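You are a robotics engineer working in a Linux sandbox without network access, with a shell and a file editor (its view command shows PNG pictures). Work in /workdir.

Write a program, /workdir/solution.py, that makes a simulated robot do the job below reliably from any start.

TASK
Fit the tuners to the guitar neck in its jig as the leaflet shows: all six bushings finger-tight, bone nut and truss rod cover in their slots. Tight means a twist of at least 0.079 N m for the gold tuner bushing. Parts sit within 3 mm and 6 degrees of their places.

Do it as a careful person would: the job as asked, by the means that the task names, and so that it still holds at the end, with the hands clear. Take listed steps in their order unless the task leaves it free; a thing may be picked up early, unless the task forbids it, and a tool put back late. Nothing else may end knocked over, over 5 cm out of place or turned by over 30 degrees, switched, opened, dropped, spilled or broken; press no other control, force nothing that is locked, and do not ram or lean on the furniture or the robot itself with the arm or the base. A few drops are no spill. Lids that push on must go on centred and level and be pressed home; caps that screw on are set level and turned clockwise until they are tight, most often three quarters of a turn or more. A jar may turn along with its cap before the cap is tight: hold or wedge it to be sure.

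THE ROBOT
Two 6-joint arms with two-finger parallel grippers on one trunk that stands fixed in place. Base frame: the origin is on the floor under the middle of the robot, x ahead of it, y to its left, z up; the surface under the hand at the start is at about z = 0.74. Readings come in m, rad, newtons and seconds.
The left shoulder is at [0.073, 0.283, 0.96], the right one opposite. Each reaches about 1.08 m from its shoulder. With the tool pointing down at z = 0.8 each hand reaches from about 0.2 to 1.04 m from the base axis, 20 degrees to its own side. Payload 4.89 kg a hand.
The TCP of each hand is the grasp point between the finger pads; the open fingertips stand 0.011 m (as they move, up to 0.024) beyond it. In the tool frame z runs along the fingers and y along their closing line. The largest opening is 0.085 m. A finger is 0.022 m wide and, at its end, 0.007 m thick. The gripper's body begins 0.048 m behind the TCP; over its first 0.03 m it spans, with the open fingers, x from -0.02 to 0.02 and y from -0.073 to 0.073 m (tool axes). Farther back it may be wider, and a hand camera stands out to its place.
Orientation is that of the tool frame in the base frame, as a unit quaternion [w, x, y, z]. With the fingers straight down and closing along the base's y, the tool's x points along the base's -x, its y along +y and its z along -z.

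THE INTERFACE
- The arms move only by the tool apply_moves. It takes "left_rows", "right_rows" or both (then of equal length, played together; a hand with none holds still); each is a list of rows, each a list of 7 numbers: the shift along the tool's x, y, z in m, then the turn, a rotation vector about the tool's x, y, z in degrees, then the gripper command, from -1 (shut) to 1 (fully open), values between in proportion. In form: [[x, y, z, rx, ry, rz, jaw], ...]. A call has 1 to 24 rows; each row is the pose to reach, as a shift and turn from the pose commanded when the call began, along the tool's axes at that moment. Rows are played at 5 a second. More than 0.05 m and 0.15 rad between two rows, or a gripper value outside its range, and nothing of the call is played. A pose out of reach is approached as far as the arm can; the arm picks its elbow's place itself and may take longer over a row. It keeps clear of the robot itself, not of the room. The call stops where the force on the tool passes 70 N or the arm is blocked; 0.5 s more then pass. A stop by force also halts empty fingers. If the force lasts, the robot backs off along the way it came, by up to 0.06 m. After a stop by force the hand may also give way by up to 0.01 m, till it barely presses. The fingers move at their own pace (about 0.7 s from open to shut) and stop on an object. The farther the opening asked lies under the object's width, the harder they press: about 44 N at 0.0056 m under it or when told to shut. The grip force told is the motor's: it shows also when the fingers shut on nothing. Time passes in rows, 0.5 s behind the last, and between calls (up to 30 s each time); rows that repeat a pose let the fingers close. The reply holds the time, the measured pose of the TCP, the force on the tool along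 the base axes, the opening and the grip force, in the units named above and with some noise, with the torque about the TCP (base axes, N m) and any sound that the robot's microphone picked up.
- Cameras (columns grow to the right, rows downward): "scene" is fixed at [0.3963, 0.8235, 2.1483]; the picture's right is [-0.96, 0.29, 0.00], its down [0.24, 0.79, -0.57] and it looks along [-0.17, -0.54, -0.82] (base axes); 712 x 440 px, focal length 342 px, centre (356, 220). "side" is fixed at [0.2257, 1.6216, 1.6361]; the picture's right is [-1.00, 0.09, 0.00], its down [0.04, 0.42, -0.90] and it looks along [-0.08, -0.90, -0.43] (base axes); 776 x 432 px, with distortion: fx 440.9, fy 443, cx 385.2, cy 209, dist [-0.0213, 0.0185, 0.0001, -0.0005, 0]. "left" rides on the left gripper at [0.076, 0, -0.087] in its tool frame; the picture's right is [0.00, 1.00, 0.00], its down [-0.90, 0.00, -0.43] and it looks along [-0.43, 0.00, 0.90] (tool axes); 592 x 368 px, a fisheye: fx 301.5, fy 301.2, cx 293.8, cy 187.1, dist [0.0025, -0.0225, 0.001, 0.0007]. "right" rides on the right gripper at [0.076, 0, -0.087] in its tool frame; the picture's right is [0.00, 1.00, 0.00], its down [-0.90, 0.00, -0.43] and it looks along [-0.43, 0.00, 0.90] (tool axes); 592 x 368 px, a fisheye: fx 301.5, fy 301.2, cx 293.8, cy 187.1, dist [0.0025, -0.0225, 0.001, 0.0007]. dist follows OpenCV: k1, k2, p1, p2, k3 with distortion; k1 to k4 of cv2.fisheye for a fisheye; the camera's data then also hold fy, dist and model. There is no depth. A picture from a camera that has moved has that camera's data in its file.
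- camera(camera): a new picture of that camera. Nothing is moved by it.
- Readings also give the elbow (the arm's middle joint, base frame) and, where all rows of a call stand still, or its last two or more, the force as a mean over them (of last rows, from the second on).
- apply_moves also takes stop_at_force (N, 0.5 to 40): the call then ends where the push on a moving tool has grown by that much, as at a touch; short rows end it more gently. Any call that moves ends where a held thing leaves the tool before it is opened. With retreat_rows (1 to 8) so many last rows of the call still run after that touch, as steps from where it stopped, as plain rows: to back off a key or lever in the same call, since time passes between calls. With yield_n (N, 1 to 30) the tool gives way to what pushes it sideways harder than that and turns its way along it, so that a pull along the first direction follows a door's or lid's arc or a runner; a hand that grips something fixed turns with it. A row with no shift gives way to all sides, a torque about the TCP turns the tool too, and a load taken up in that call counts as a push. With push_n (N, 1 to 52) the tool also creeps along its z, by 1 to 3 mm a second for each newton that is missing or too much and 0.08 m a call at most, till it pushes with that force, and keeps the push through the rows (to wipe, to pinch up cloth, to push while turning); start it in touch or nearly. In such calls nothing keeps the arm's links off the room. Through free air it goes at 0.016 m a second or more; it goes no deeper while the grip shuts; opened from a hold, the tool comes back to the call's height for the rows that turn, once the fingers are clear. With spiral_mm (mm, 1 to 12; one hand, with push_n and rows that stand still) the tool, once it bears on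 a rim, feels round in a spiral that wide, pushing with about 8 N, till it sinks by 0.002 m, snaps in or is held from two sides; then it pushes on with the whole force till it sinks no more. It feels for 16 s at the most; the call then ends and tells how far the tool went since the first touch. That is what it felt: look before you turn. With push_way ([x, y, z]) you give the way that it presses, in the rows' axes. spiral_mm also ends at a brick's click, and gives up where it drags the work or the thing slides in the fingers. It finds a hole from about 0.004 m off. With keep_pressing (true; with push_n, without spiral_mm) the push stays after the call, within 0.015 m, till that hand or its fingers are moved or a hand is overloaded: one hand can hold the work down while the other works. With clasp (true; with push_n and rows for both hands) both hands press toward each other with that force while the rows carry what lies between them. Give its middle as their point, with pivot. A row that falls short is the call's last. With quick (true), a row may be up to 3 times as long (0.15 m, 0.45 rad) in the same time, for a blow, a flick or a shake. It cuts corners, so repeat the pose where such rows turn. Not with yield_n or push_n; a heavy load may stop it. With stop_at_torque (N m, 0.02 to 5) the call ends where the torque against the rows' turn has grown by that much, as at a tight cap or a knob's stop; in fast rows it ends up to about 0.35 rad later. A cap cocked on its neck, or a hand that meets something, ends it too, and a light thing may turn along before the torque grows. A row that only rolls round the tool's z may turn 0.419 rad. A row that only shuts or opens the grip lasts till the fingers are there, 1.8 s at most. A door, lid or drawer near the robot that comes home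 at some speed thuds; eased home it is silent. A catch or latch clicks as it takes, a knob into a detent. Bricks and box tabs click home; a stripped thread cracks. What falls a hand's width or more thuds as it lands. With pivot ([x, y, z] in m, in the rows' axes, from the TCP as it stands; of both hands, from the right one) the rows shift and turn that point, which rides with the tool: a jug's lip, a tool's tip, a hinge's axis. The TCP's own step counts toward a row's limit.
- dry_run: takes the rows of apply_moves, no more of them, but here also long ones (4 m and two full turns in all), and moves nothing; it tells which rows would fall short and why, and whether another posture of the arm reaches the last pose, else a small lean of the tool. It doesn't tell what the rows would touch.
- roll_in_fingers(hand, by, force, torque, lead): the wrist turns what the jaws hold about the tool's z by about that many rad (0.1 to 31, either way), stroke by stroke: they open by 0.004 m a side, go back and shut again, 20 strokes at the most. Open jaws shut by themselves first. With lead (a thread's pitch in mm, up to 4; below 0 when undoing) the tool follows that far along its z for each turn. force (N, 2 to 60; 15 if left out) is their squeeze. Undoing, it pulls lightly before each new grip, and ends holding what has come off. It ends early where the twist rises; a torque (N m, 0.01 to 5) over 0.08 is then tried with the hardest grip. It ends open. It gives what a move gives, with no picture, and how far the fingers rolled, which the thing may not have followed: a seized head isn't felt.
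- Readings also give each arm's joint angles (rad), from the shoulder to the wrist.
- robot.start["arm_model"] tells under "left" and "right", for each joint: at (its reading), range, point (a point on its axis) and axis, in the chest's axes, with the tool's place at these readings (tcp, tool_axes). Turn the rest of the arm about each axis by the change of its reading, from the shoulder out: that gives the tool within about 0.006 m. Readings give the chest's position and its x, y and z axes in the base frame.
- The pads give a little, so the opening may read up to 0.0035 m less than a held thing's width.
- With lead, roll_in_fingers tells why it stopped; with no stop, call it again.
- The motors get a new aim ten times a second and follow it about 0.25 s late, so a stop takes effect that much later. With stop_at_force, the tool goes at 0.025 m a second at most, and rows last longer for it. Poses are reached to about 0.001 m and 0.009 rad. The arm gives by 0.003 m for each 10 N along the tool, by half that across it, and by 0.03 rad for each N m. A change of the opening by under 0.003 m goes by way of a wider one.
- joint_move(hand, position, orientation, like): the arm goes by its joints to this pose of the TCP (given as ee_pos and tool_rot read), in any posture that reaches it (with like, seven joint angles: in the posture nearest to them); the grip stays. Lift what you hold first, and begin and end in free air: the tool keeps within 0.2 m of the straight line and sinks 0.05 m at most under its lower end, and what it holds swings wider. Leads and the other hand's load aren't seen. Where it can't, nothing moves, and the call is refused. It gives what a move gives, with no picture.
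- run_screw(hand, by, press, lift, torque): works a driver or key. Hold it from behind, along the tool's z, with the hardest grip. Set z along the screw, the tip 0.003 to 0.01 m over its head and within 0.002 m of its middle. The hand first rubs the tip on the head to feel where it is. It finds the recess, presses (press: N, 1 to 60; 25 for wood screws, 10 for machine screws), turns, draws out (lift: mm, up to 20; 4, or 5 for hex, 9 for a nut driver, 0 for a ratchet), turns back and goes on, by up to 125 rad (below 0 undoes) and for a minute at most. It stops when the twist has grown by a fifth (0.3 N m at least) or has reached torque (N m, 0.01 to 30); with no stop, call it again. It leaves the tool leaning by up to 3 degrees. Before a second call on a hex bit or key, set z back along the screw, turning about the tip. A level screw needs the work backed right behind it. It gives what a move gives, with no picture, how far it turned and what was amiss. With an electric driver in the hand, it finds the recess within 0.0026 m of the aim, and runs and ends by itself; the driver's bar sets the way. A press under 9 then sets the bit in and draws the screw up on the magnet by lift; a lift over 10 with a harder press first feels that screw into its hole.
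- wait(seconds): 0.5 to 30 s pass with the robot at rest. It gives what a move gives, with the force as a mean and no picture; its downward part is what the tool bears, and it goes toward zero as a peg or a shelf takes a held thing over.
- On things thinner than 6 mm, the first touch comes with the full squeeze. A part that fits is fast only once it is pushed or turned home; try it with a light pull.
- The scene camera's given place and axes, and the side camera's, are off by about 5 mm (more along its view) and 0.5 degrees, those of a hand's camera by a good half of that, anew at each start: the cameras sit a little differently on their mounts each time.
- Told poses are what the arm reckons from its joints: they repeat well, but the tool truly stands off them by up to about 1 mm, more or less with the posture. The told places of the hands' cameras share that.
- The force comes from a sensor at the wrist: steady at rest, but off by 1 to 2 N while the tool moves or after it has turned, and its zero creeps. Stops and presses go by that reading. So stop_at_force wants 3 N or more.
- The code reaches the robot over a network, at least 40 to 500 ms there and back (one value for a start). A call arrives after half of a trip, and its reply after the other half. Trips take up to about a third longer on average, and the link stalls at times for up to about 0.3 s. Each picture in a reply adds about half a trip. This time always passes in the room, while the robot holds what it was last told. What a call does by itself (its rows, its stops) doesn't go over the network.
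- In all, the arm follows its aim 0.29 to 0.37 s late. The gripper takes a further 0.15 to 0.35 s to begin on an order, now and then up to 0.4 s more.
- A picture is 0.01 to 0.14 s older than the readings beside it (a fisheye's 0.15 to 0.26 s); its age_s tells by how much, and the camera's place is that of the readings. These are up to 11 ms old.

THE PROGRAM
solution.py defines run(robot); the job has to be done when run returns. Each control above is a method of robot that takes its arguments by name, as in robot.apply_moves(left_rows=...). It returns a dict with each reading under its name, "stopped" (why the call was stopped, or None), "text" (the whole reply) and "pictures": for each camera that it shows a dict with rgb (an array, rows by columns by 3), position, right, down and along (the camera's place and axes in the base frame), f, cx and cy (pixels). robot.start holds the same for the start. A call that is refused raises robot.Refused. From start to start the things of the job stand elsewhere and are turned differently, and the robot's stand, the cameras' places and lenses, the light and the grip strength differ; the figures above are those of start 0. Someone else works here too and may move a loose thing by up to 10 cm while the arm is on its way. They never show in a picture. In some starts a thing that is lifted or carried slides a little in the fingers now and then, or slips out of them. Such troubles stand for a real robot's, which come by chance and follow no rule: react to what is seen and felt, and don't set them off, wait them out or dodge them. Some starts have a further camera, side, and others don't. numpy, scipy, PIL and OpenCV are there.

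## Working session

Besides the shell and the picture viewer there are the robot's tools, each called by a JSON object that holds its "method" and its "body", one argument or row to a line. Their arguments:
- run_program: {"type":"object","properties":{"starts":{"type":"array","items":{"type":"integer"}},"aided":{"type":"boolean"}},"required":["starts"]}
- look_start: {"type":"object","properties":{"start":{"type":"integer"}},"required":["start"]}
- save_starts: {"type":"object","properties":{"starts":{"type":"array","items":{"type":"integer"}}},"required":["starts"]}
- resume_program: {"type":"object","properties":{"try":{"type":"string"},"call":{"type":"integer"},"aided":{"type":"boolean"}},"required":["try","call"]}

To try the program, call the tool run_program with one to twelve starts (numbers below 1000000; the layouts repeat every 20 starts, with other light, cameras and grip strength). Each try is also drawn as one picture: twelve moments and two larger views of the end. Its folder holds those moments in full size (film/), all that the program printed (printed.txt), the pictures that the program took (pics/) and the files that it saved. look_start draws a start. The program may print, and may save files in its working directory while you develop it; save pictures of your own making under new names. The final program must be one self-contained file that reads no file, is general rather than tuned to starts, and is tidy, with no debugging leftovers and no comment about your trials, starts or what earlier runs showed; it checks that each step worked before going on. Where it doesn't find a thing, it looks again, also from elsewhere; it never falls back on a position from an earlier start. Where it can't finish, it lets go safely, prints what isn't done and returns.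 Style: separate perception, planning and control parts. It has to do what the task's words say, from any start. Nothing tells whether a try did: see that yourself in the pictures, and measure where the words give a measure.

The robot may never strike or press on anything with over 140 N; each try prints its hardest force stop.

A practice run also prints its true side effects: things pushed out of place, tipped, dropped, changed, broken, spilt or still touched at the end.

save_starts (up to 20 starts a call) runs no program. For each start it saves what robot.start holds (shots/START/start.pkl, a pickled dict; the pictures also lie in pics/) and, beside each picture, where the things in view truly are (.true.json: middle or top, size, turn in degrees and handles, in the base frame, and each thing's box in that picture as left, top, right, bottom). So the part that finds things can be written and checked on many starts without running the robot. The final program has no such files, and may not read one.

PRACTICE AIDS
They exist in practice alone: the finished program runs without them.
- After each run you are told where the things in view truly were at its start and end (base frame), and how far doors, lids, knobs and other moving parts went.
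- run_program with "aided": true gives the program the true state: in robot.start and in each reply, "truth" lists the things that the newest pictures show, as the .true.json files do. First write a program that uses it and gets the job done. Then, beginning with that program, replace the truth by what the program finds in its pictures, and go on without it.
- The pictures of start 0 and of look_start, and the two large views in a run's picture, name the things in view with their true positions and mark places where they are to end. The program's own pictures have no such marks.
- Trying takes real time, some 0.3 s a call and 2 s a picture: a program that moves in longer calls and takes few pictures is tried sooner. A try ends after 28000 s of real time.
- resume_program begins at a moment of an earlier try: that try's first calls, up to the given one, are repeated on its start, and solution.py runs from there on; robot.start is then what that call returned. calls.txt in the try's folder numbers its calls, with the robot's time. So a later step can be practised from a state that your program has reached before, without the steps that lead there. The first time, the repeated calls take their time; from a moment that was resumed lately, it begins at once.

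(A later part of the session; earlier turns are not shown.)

View /workdir/tmp/a.png

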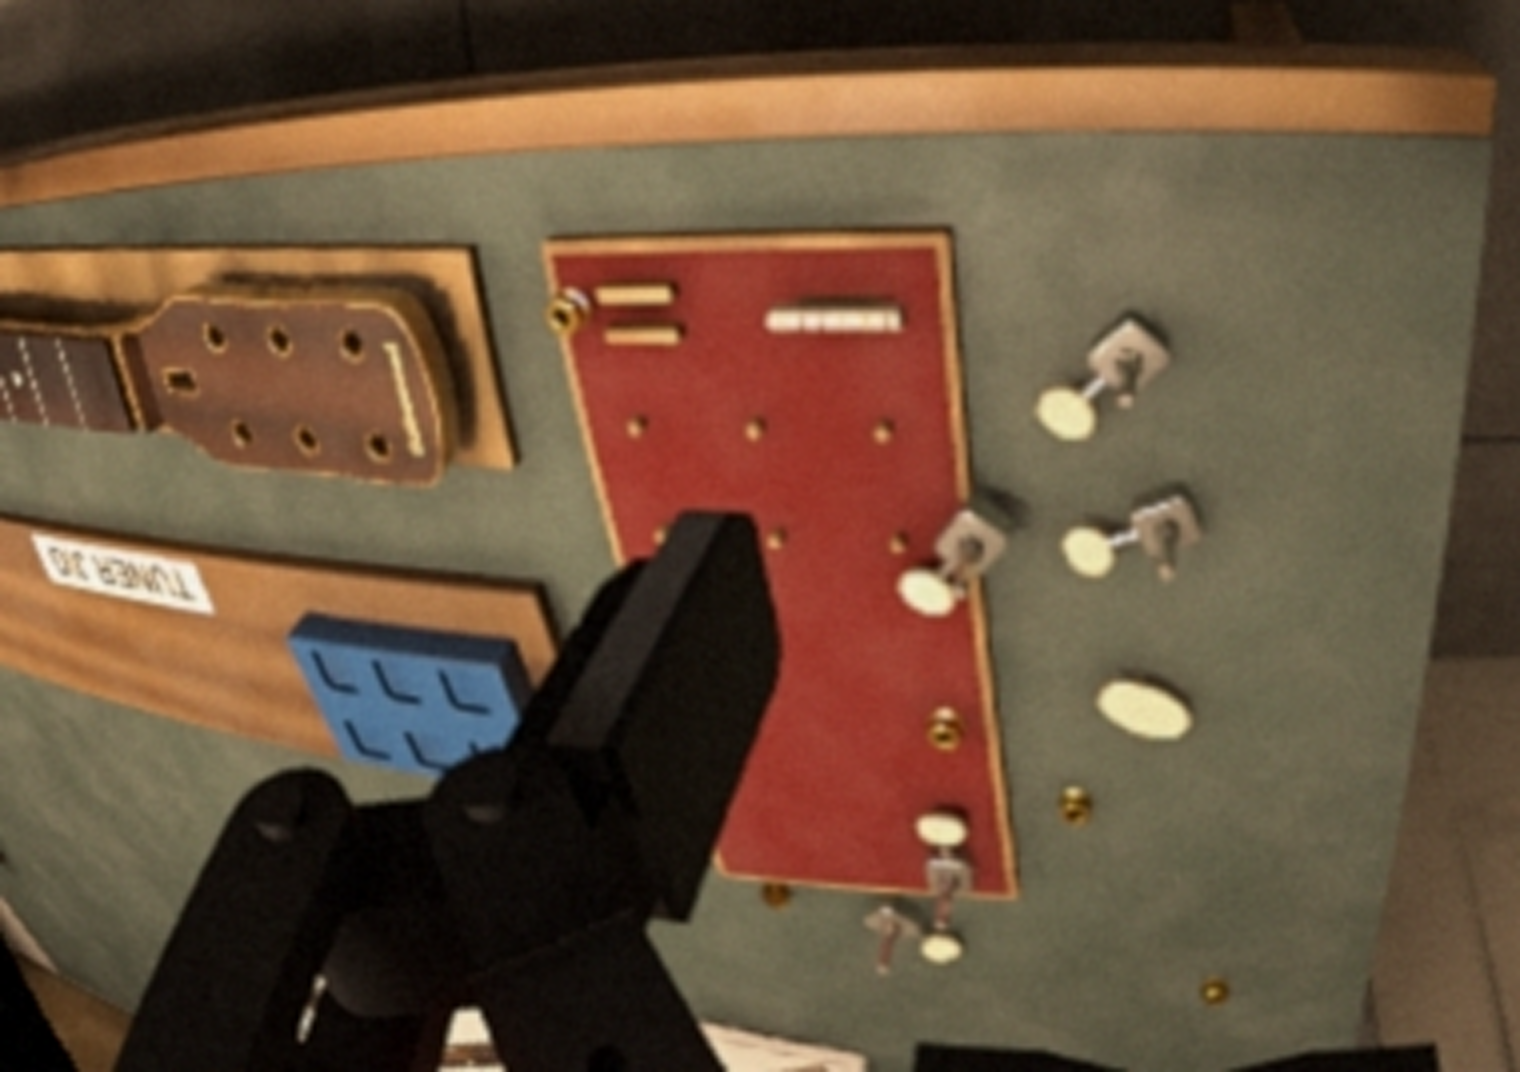

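View /workdir/tmp/b.png

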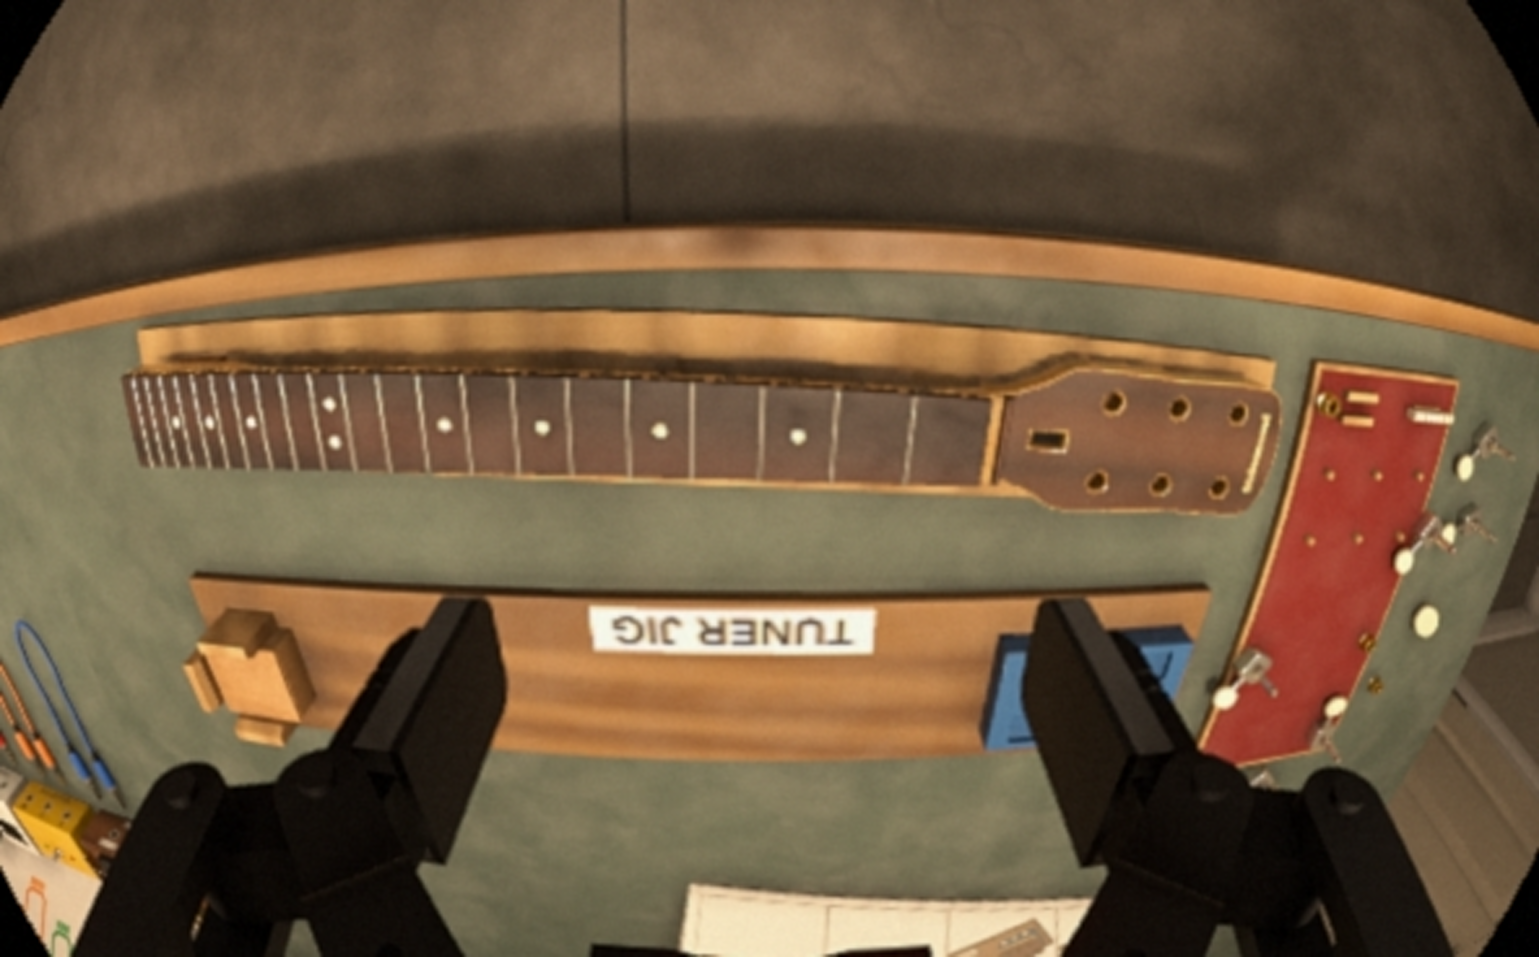

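View /workdir/tmp/c.png

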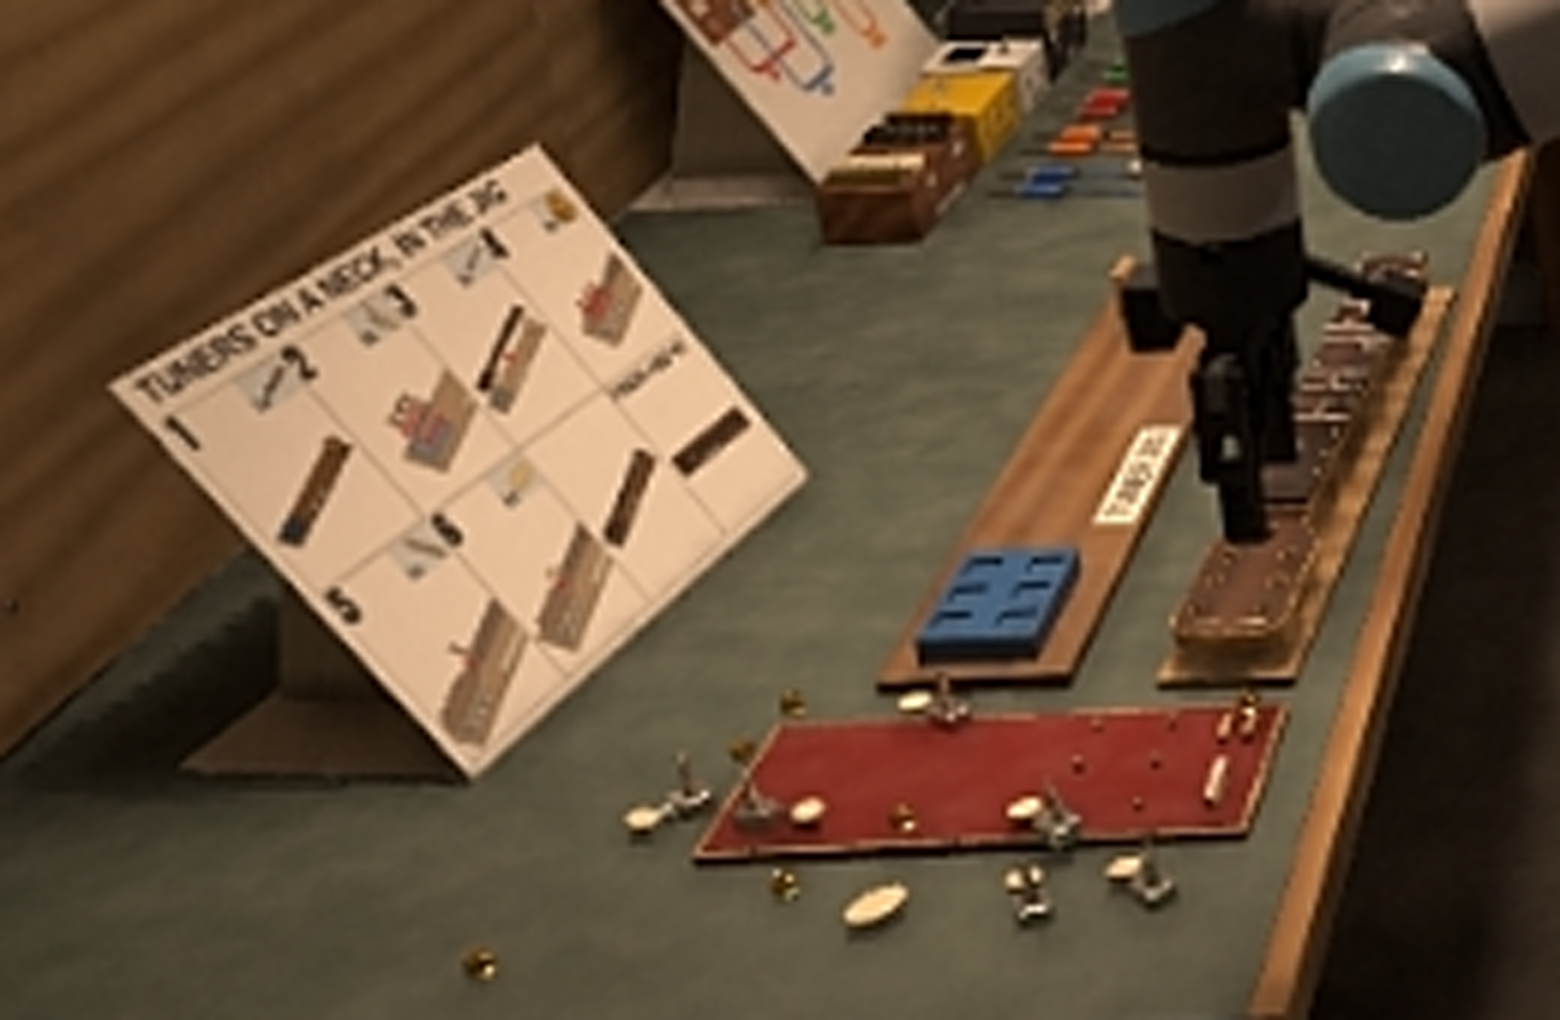

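```bash
cd /workdir; cat > tmp/lay.py <<'E'
import json,glob,sys,os
for s in range(20):
    T=[]
    for f in sorted(glob.glob(f'shots/{s}/pics/*.true.json')):
        for t in json.load(open(f))['things']:
            k=(t['name'],tuple(t['centre']))
            if k not in [(a['name'],tuple(a['centre'])) for a in T]: T.append(t)
    print('== start',s)
    for t in sorted(T,key=lambda t:t['name']):
        print('  ',t['name'][:22].ljust(22),t['centre'],t['size'],t['yaw'],t['tilt'],t['foot_top_z'])
E
python3 tmp/lay.py | head -190
```

```text
== start 0
   cream truss rod cover  [0.787, 0.319, 0.745] [0.038, 0.024, 0.01] 58.0 0 [0.74, 0.75]
   gold tuner bushing     [0.99, 0.352, 0.745] [0.015, 0.015, 0.011] -146.0 0 [0.74, 0.751]
   gold tuner bushing     [0.613, 0.124, 0.755] [0.015, 0.015, 0.011] -104.0 0 [0.75, 0.761]
   gold tuner bushing     [0.793, 0.241, 0.755] [0.015, 0.015, 0.011] 19.0 0 [0.75, 0.761]
   gold tuner bushing     [0.847, 0.289, 0.745] [0.015, 0.015, 0.011] -61.0 0 [0.74, 0.751]
   gold tuner bushing     [0.923, 0.14, 0.747] [0.015, 0.015, 0.011] 5.0 102 [0.739, 0.756]
   maple guitar neck      [0.624, -0.249, 0.776] [0.642, 0.075, 0.025] -92.0 0 [0.764, 0.789]
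   neck board             [0.624, -0.255, 0.752] [0.67, 0.09, 0.024] -92.0 0 [0.74, 0.764]
   slotted bone nut       [0.614, 0.223, 0.758] [0.006, 0.043, 0.009] 0.0 0 [0.754, 0.763]
   tuner                  [0.641, 0.307, 0.76] [0.02, 0.048, 0.04] 45.0 0 [0.74, 0.78]
   tuner                  [0.809, 0.119, 0.77] [0.02, 0.048, 0.04] 60.0 0 [0.75, 0.79]
   tuner                  [0.708, 0.253, 0.77] [0.02, 0.048, 0.04] 52.0 0 [0.75, 0.79]
   tuner                  [0.867, 0.233, 0.77] [0.02, 0.048, 0.04] -90.0 0 [0.75, 0.79]
   tuner                  [0.702, 0.316, 0.76] [0.02, 0.048, 0.04] 24.0 0 [0.74, 0.78]
   tuner                  [0.941, 0.206, 0.76] [0.02, 0.048, 0.04] 135.0 0 [0.74, 0.78]
   tuner jig              [0.8, -0.262, 0.768] [0.67, 0.124, 0.056] -90.0 0 [0.74, 0.796]
== start 1
   cream truss rod cover  [0.461, 0.19, 0.745] [0.038, 0.024, 0.01] -17.0 0 [0.74, 0.75]
   gold tuner bushing     [0.607, 0.308, 0.755] [0.015, 0.015, 0.011] -136.0 0 [0.75, 0.761]
   gold tuner bushing     [0.599, 0.136, 0.745] [0.015, 0.015, 0.011] -98.0 180 [0.74, 0.751]
   gold tuner bushing     [0.668, 0.318, 0.745] [0.015, 0.015, 0.011] 16.0 0 [0.74, 0.751]
   gold tuner bushing     [0.611, -0.03, 0.745] [0.015, 0.015, 0.011] 169.0 0 [0.74, 0.751]
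   gold tuner bushing     [0.757, 0.341, 0.745] [0.015, 0.015, 0.011] 73.0 0 [0.74, 0.751]
   maple guitar neck      [0.519, -0.209, 0.776] [0.642, 0.075, 0.025] -90.0 0 [0.764, 0.789]
   neck board             [0.518, -0.215, 0.752] [0.67, 0.09, 0.024] -90.0 0 [0.74, 0.764]
   red tuner board        [0.65, 0.237, 0.749] [0.146, 0.32, 0.018] -90.0 0 [0.74, 0.758]
   slotted bone nut       [0.514, 0.273, 0.758] [0.006, 0.043, 0.009] 0.0 0 [0.754, 0.763]
   tuner                  [0.758, 0.277, 0.77] [0.02, 0.048, 0.04] 38.0 0 [0.75, 0.79]
   tuner                  [0.621, 0.271, 0.77] [0.02, 0.048, 0.04] 101.0 0 [0.75, 0.79]
   tuner                  [0.844, 0.305, 0.75] [0.02, 0.048, 0.04] -74.0 90 [0.74, 0.76]
   tuner                  [0.847, 0.356, 0.76] [0.02, 0.048, 0.04] 162.0 0 [0.74, 0.78]
   tuner                  [0.526, 0.132, 0.751] [0.02, 0.048, 0.04] 92.0 86 [0.74, 0.763]
   tuner                  [0.581, 0.206, 0.77] [0.02, 0.048, 0.04] 65.0 1 [0.75, 0.791]
== start 2
   cream truss rod cover  [0.679, 0.051, 0.745] [0.038, 0.024, 0.01] -161.0 0 [0.74, 0.75]
   gold tuner bushing     [0.91, 0.162, 0.745] [0.015, 0.015, 0.011] -161.0 0 [0.74, 0.751]
   gold tuner bushing     [0.532, 0.168, 0.755] [0.015, 0.015, 0.011] -56.0 0 [0.75, 0.761]
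   gold tuner bushing     [0.607, 0.237, 0.745] [0.015, 0.015, 0.011] 35.0 0 [0.74, 0.751]
   gold tuner bushing     [0.406, 0.092, 0.745] [0.015, 0.015, 0.011] 38.0 0 [0.74, 0.751]
   gold tuner bushing     [0.735, 0.155, 0.755] [0.015, 0.015, 0.011] -109.0 0 [0.75, 0.761]
   gold tuner bushing     [0.427, 0.172, 0.747] [0.015, 0.015, 0.011] 80.0 94 [0.737, 0.757]
   maple guitar neck      [0.493, -0.387, 0.776] [0.642, 0.075, 0.025] -91.0 0 [0.764, 0.789]
   slotted bone nut       [0.464, 0.173, 0.758] [0.006, 0.043, 0.009] 0.0 0 [0.754, 0.763]
   tuner                  [0.723, 0.272, 0.76] [0.02, 0.048, 0.04] 75.0 0 [0.74, 0.78]
   tuner                  [0.759, 0.008, 0.76] [0.02, 0.048, 0.04] -116.0 0 [0.74, 0.78]
   tuner                  [0.555, 0.233, 0.762] [0.02, 0.048, 0.04] -138.0 23 [0.734, 0.79]
   tuner                  [0.464, 0.074, 0.771] [0.02, 0.048, 0.04] -137.0 6 [0.749, 0.793]
   tuner                  [0.467, 0.268, 0.76] [0.02, 0.048, 0.04] -129.0 0 [0.74, 0.78]
   tuner                  [0.75, -0.094, 0.76] [0.02, 0.048, 0.04] 103.0 0 [0.74, 0.78]
   tuner jig              [0.65, -0.312, 0.768] [0.67, 0.124, 0.056] -90.0 0 [0.74, 0.796]
== start 3
   cream truss rod cover  [0.566, 0.224, 0.745] [0.038, 0.024, 0.01] -179.0 0 [0.74, 0.75]
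   gold tuner bushing     [0.64, 0.368, 0.745] [0.015, 0.015, 0.011] -133.0 0 [0.74, 0.751]
   gold tuner bushing     [0.89, 0.137, 0.745] [0.015, 0.015, 0.011] -51.0 0 [0.74, 0.751]
   gold tuner bushing     [0.573, -0.063, 0.745] [0.015, 0.015, 0.011] -2.0 0 [0.74, 0.751]
   gold tuner bushing     [0.898, 0.328, 0.745] [0.015, 0.015, 0.011] 30.0 0 [0.74, 0.751]
   gold tuner bushing     [0.918, 0.054, 0.745] [0.015, 0.015, 0.011] -102.0 0 [0.74, 0.751]
   gold tuner bushing     [0.972, 0.257, 0.745] [0.015, 0.015, 0.011] 19.0 0 [0.74, 0.751]
   maple guitar neck      [0.662, -0.204, 0.776] [0.642, 0.075, 0.025] -92.0 0 [0.764, 0.789]
   red tuner board        [0.75, 0.237, 0.749] [0.146, 0.32, 0.018] -90.0 0 [0.74, 0.758]
   slotted bone nut       [0.614, 0.273, 0.758] [0.006, 0.043, 0.009] 0.0 0 [0.754, 0.763]
   tuner                  [0.796, 0.317, 0.763] [0.02, 0.048, 0.04] 44.0 8 [0.74, 0.786]
   tuner                  [0.573, 0.296, 0.76] [0.02, 0.048, 0.04] 160.0 0 [0.74, 0.78]
   tuner                  [0.772, 0.249, 0.77] [0.02, 0.048, 0.04] 150.0 0 [0.75, 0.79]
   tuner                  [0.652, 0.291, 0.77] [0.02, 0.048, 0.04] -13.0 0 [0.75, 0.79]
   tuner                  [0.714, 0.338, 0.76] [0.02, 0.048, 0.04] -156.0 0 [0.74, 0.78]
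   tuner                  [0.843, 0.387, 0.76] [0.02, 0.048, 0.04] -178.0 0 [0.74, 0.78]
== start 4
   cream truss rod cover  [0.549, 0.418, 0.745] [0.038, 0.024, 0.01] 30.0 0 [0.74, 0.75]
   gold tuner bushing     [0.471, 0.227, 0.745] [0.015, 0.015, 0.011] 53.0 0 [0.74, 0.751]
   gold tuner bushing     [0.801, 0.219, 0.755] [0.015, 0.015, 0.011] -71.0 0 [0.75, 0.761]
   gold tuner bushing     [0.817, 0.293, 0.747] [0.015, 0.015, 0.011] -86.0 47 [0.736, 0.758]
   gold tuner bushing     [0.506, 0.218, 0.755] [0.015, 0.015, 0.011] 54.0 0 [0.75, 0.761]
   gold tuner bushing     [0.616, 0.174, 0.745] [0.015, 0.015, 0.011] -171.0 0 [0.74, 0.751]
   gold tuner bushing     [0.668, 0.425, 0.745] [0.015, 0.015, 0.011] -115.0 0 [0.74, 0.751]
   maple guitar neck      [0.563, -0.238, 0.776] [0.642, 0.075, 0.025] -89.0 0 [0.764, 0.789]
   neck board             [0.563, -0.244, 0.752] [0.67, 0.09, 0.024] -89.0 0 [0.74, 0.764]
   slotted bone nut       [0.514, 0.323, 0.758] [0.006, 0.043, 0.009] 0.0 0 [0.754, 0.763]
   tuner                  [0.807, 0.39, 0.76] [0.02, 0.048, 0.04] 7.0 0 [0.74, 0.78]
   tuner                  [0.577, 0.216, 0.77] [0.02, 0.048, 0.04] 82.0 0 [0.75, 0.79]
   tuner                  [0.653, 0.228, 0.77] [0.02, 0.048, 0.04] 87.0 0 [0.75, 0.79]
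   tuner                  [0.747, 0.423, 0.76] [0.02, 0.048, 0.04] -94.0 0 [0.74, 0.78]
   tuner                  [0.603, 0.319, 0.77] [0.02, 0.048, 0.04] -107.0 0 [0.75, 0.79]
   tuner                  [0.791, 0.019, 0.76] [0.02, 0.048, 0.04] 13.0 0 [0.74, 0.78]
== start 5
   cream truss rod cover  [0.56, 0.257, 0.745] [0.038, 0.024, 0.01] 178.0 0 [0.74, 0.75]
   gold tuner bushing     [0.569, 0.077, 0.755] [0.015, 0.015, 0.011] -167.0 0 [0.75, 0.761]
   gold tuner bushing     [0.474, -0.054, 0.745] [0.015, 0.015, 0.011] 96.0 0 [0.74, 0.751]
   gold tuner bushing     [0.478, 0.183, 0.745] [0.015, 0.015, 0.011] -90.0 0 [0.74, 0.751]
   gold tuner bushing     [0.823, 0.199, 0.745] [0.015, 0.015, 0.011] -123.0 0 [0.74, 0.751]
   gold tuner bushing     [0.615, 0.072, 0.755] [0.015, 0.015, 0.011] -80.0 0 [0.75, 0.761]
   gold tuner bushing     [0.504, 0.25, 0.745] [0.015, 0.015, 0.011] -98.0 0 [0.74, 0.751]
   maple guitar neck      [0.562, -0.33, 0.776] [0.642, 0.075, 0.025] -92.0 0 [0.764, 0.789]
   red tuner board        [0.65, 0.137, 0.749] [0.146, 0.32, 0.018] -90.0 0 [0.74, 0.758]
   slotted bone nut       [0.514, 0.173, 0.758] [0.006, 0.043, 0.009] 0.0 0 [0.754, 0.763]
   tuner                  [0.85, 0.093, 0.76] [0.02, 0.048, 0.04] -169.0 0 [0.74, 0.78]
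   tuner                  [0.613, 0.244, 0.76] [0.02, 0.048, 0.04] -161.0 0 [0.74, 0.78]
   tuner                  [0.803, 0.019, 0.76] [0.02, 0.048, 0.04] -146.0 0 [0.74, 0.78]
   tuner                  [0.682, 0.14, 0.77] [0.02, 0.048, 0.04] 88.0 0 [0.75, 0.79]
   tuner                  [0.687, 0.093, 0.77] [0.02, 0.048, 0.04] -130.0 0 [0.75, 0.79]
   tuner                  [0.679, 0.233, 0.762] [0.02, 0.048, 0.04] 160.0 22 [0.734, 0.791]
== start 6
   cream truss rod cover  [0.512, 0.215, 0.755] [0.038, 0.024, 0.01] 91.0 0 [0.75, 0.76]
   gold tuner bushing     [0.913, 0.311, 0.745] [0.015, 0.015, 0.011] -41.0 0 [0.74, 0.751]
   gold tuner bushing     [0.475, 0.074, 0.745] [0.015, 0.015, 0.011] 127.0 0 [0.74, 0.751]
   gold tuner bushing     [0.463, -0.08, 0.745] [0.015, 0.015, 0.011] -99.0 0 [0.74, 0.751]
   gold tuner bushing     [0.509, 0.273, 0.755] [0.015, 0.015, 0.011] -68.0 0 [0.75, 0.761]
   gold tuner bushing     [0.612, 0.197, 0.745] [0.015, 0.015, 0.011] 30.0 0 [0.74, 0.751]
   gold tuner bushing     [0.472, 0.181, 0.745] [0.015, 0.015, 0.011] 164.0 0 [0.74, 0.751]
   maple guitar neck      [0.563, -0.214, 0.776] [0.642, 0.075, 0.025] -90.0 0 [0.764, 0.789]
   neck board             [0.562, -0.22, 0.752] [0.67, 0.09, 0.024] -90.0 0 [0.74, 0.764]
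   slotted bone nut       [0.514, 0.323, 0.758] [0.006, 0.043, 0.009] 0.0 0 [0.754, 0.763]
   tuner                  [0.597, 0.333, 0.77] [0.02, 0.048, 0.04] 175.0 0 [0.75, 0.79]
   tuner                  [0.869, 0.345, 0.76] [0.02, 0.048, 0.04] 5.0 0 [0.74, 0.78]
   tuner                  [0.747, 0.389, 0.76] [0.02, 0.048, 0.04] 159.0 0 [0.74, 0.78]
   tuner                  [0.744, 0.29, 0.77] [0.02, 0.048, 0.04] 21.0 0 [0.75, 0.79]
   tuner                  [0.502, 0.4, 0.76] [0.02, 0.048, 0.04] 166.0 0 [0.74, 0.78]
   tuner                  [0.85, 0.359, 0.75] [0.02, 0.048, 0.04] -70.0 90 [0.74, 0.76]
== start 7
   cream truss rod cover  [0.67, 0.366, 0.745] [0.038, 0.024, 0.01] -41.0 0 [0.74, 0.75]
   gold tuner bushing     [0.87, 0.284, 0.755] [0.015, 0.015, 0.011] 107.0 0 [0.75, 0.761]
   gold tuner bushing     [0.951, 0.36, 0.745] [0.015, 0.015, 0.011] 101.0 0 [0.74, 0.751]
   gold tuner bushing     [0.719, 0.34, 0.745] [0.015, 0.015, 0.011] -154.0 0 [0.74, 0.751]
   gold tuner bushing     [0.558, 0.022, 0.745] [0.015, 0.015, 0.011] 27.0 0 [0.74, 0.751]
   gold tuner bushing     [0.902, 0.152, 0.745] [0.015, 0.015, 0.011] 170.0 0 [0.74, 0.751]
   gold tuner bushing     [0.942, 0.193, 0.745] [0.015, 0.015, 0.011] 29.0 0 [0.74, 0.751]
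   maple guitar neck      [0.65, -0.265, 0.776] [0.642, 0.075, 0.025] -88.0 0 [0.764, 0.789]
   neck board             [0.65, -0.271, 0.752] [0.67, 0.09, 0.024] -88.0 0 [0.74, 0.764]
   slotted bone nut       [0.614, 0.273, 0.758] [0.006, 0.043, 0.009] 0.0 0 [0.754, 0.763]
   tuner                  [0.604, 0.186, 0.772] [0.02, 0.048, 0.04] -148.0 4 [0.75, 0.793]
   tuner                  [0.931, 0.274, 0.76] [0.02, 0.048, 0.04] -174.0 0 [0.74, 0.78]
   tuner                  [0.75, 0.178, 0.77] [0.02, 0.048, 0.04] 175.0 0 [0.75, 0.79]
   tuner                  [0.865, 0.38, 0.76] [0.02, 0.048, 0.04] 87.0 0 [0.74, 0.78]
   tuner                  [0.901, 0.078, 0.76] [0.02, 0.048, 0.04] 27.0 0 [0.74, 0.78]
   tuner                  [0.809, 0.197, 0.77] [0.02, 0.048, 0.04] -131.0 0 [0.75, 0.79]
== start 8
   cream truss rod cover  [0.514, -0.045, 0.745] [0.038, 0.024, 0.01] -110.0 0 [0.74, 0.75]
   gold tuner bushing     [0.58, 0.256, 0.745] [0.015, 0.015, 0.011] 105.0 0 [0.74, 0.751]
   gold tuner bushing     [0.927, 0.167, 0.745] [0.015, 0.015, 0.011] -144.0 0 [0.74, 0.751]
   gold tuner bushing     [0.977, 0.206, 0.745] [0.015, 0.015, 0.011] 46.0 0 [0.74, 0.751]
   gold tuner bushing     [0.727, 0.003, 0.745] [0.015, 0.015, 0.011] -54.0 0 [0.74, 0.751]
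   gold tuner bushing     [0.66, -0.002, 0.745] [0.015, 0.015, 0.011] 83.0 0 [0.74, 0.751]
   gold tuner bushing     [0.66, -0.073, 0.745] [0.015, 0.015, 0.011] -111.0 0 [0.74, 0.751]
   maple guitar neck      [0.568, -0.447, 0.776] [0.642, 0.075, 0.025] -90.0 0 [0.764, 0.789]
   slotted bone nut       [0.564, 0.123, 0.758] [0.006, 0.043, 0.009] 0.0 0 [0.754, 0.763]
   tuner                  [0.529, 0.136, 0.76] [0.02, 0.048, 0.04] 179.0 0 [0.74, 0.78]
   tuner                  [0.641, 0.228, 0.76] [0.02, 0.048, 0.04] -130.0 0 [0.74, 0.78]
   tuner                  [0.726, 0.167, 0.763] [0.02, 0.048, 0.04] -37.0 8 [0.74, 0.786]
   tuner                  [0.799, 0.112, 0.77] [0.02, 0.048, 0.04] 29.0 0 [0.75, 0.79]
   tuner                  [0.888, -0.05, 0.76] [0.02, 0.048, 0.04] -2.0 0 [0.74, 0.78]
   tuner                  [0.893, 0.085, 0.76] [0.02, 0.048, 0.04] 95.0 0 [0.74, 0.78]
   tuner jig              [0.75, -0.362, 0.768] [0.67, 0.124, 0.056] -90.0 0 [0.74, 0.796]
== start 9
   cream truss rod cover  [0.43, 0.157, 0.747] [0.038, 0.024, 0.01] -154.0 13 [0.737, 0.756]
   gold tuner bushing     [0.88, 0.114, 0.745] [0.015, 0.015, 0.011] 91.0 0 [0.74, 0.751]
   gold tuner bushing     [0.421, -0.144, 0.745] [0.015, 0.015, 0.011] -121.0 0 [0.74, 0.751]
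   gold tuner bushing     [0.413, 0.11, 0.745] [0.015, 0.015, 0.011] -21.0 0 [0.74, 0.751]
   gold tuner bushing     [0.766, 0.157, 0.747] [0.015, 0.015, 0.011] -89.0 90 [0.737, 0.757]
   gold tuner bushing     [0.764, -0.1, 0.745] [0.015, 0.015, 0.011] -10.0 0 [0.74, 0.751]
   gold tuner bushing     [0.442, 0.068, 0.755] [0.015, 0.015, 0.011] -43.0 0 [0.75, 0.761]
   maple guitar neck      [0.517, -0.345, 0.776] [0.642, 0.075, 0.025] -91.0 0 [0.764, 0.789]
   slotted bone nut       [0.464, 0.173, 0.758] [0.006, 0.043, 0.009] 0.0 0 [0.754, 0.763]
   tuner                  [0.573, 0.211, 0.77] [0.02, 0.048, 0.04] -160.0 0 [0.75, 0.79]
   tuner                  [0.458, 0.262, 0.76] [0.02, 0.048, 0.04] -71.0 0 [0.74, 0.78]
   tuner                  [0.631, 0.247, 0.76] [0.02, 0.048, 0.04] 155.0 0 [0.74, 0.78]
   tuner                  [0.698, 0.262, 0.76] [0.02, 0.048, 0.04] 164.0 0 [0.74, 0.78]
   tuner                  [0.774, 0.225, 0.76] [0.02, 0.048, 0.04] 81.0 0 [0.74, 0.78]
   tuner                  [0.788, 0.085, 0.75] [0.02, 0.048, 0.04] -71.0 90 [0.74, 0.76]
   tuner jig              [0.65, -0.312, 0.768] [0.67, 0.124, 0.056] -90.0 0 [0.74, 0.796]
== start 10
   cream truss rod cover  [0.411, -0.002, 0.745] [0.038, 0.024, 0.01] -175.0 0 [0.74, 0.75]
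   gold tuner bushing     [0.678, 0.138, 0.755] [0.015, 0.015, 0.011] 12.0 0 [0.75, 0.761]
   gold tuner bushing     [0.403, 0.202, 0.745] [0.015, 0.015, 0.011] -34.0 0 [0.74, 0.751]
   gold tuner bushing     [0.448, 0.097, 0.745] [0.015, 0.015, 0.011] 0.0 0 [0.74, 0.751]
   gold tuner bushing     [0.632, 0.289, 0.745] [0.015, 0.015, 0.011] 128.0 0 [0.74, 0.751]
   gold tuner bushing     [0.496, 0.158, 0.755] [0.015, 0.015, 0.011] -174.0 0 [0.75, 0.761]
   gold tuner bushing     [0.414, 0.132, 0.745] [0.015, 0.015, 0.011] -95.0 180 [0.74, 0.751]
   maple guitar neck      [0.504, -0.333, 0.776] [0.642, 0.075, 0.025] -92.0 0 [0.764, 0.789]
   slotted bone nut       [0.464, 0.223, 0.758] [0.006, 0.043, 0.009] 0.0 0 [0.754, 0.763]
   tuner                  [0.553, 0.229, 0.771] [0.02, 0.048, 0.04] 128.0 1 [0.75, 0.791]
   tuner                  [0.817, 0.135, 0.76] [0.02, 0.048, 0.04] 119.0 0 [0.74, 0.78]
   tuner                  [0.751, 0.09, 0.762] [0.02, 0.048, 0.04] 19.0 21 [0.734, 0.79]
   tuner                  [0.773, 0.207, 0.76] [0.02, 0.048, 0.04] 5.0 0 [0.74, 0.78]
   tuner                  [0.725, 0.254, 0.77] [0.02, 0.048, 0.04] 159.0 0 [0.75, 0.79]
   tuner                  [0.495, 0.309, 0.76] [0.02, 0.048, 0.04] 19.0 0 [0.74, 0.78]
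   tuner jig              [0.65, -0.262, 0.768] [0.67, 0.124, 0.056] -90.0 0 [0.74, 0.796]
== start 11
   cream truss rod cover  [0.514, 0.202, 0.757] [0.038, 0.024, 0.01] -90.0 0 [0.752, 0.762]
   gold tuner bushing     [0.555, 0.177, 0.755] [0.015, 0.015, 0.011] 179.0 0 [0.75, 0.761]Traceback (most recent call last):
  File "/workdir/tmp/lay.py", line 10, in <module>
    print('  ',t['name'][:22].ljust(22),t['centre'],t['size'],t['yaw'],t['tilt'],t['foot_top_z'])
    ~~~~~^^^^^^^^^^^^^^^^^^^^^^^^^^^^^^^^^^^^^^^^^^^^^^^^^^^^^^^^^^^^^^^^^^^^^^^^^^^^^^^^^^^^^^^^
BrokenPipeError: [Errno 32] Broken pipe
```

{"method": "look_start", "body": {
  "start": 1
}}

```text
time: 0.0
left_ee_pos: [0.6755, 0.3932, 1.0223]
left_tool_rot: [0.001, 0.0, 1.0, 0.0]
left_wrist_force: [0.0, 0.0, 0.0]
left_torque: [0.0, 0.0, 0.0]
left_opening: 0.0851
left_finger_force: 0.1
left_joint angles: [-0.175, 0.293, 0.0, 1.543, 1.838, 1.571, -0.176]
left_elbow: [0.182, 0.435, 1.367]
right_ee_pos: [0.5468, -0.122, 1.0915]
right_tool_rot: [0.0, 0.001, 1.0, 0.0]
right_wrist_force: [0.0, 0.0, 0.0]
right_torque: [0.0, 0.0, 0.0]
right_opening: 0.0851
right_finger_force: 0.1
right_joint angles: [0.311, 0.154, 0.0, 1.536, 1.689, 1.571, 0.312]
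right_elbow: [0.12, -0.393, 1.3799]
chest position: [-0.0, 0.0001, 0.9601]
chest axes: [[1.0, 0.0004, 0.0], [-0.0004, 1.0, 0.0], [0.0, 0.0, 1.0]]
pictures: runs/002_start1/pics/000_scene.png, runs/002_start1/pics/000_right.png, runs/002_start1/pics/000_left.png, runs/002_start1/pics/000_side.png
```

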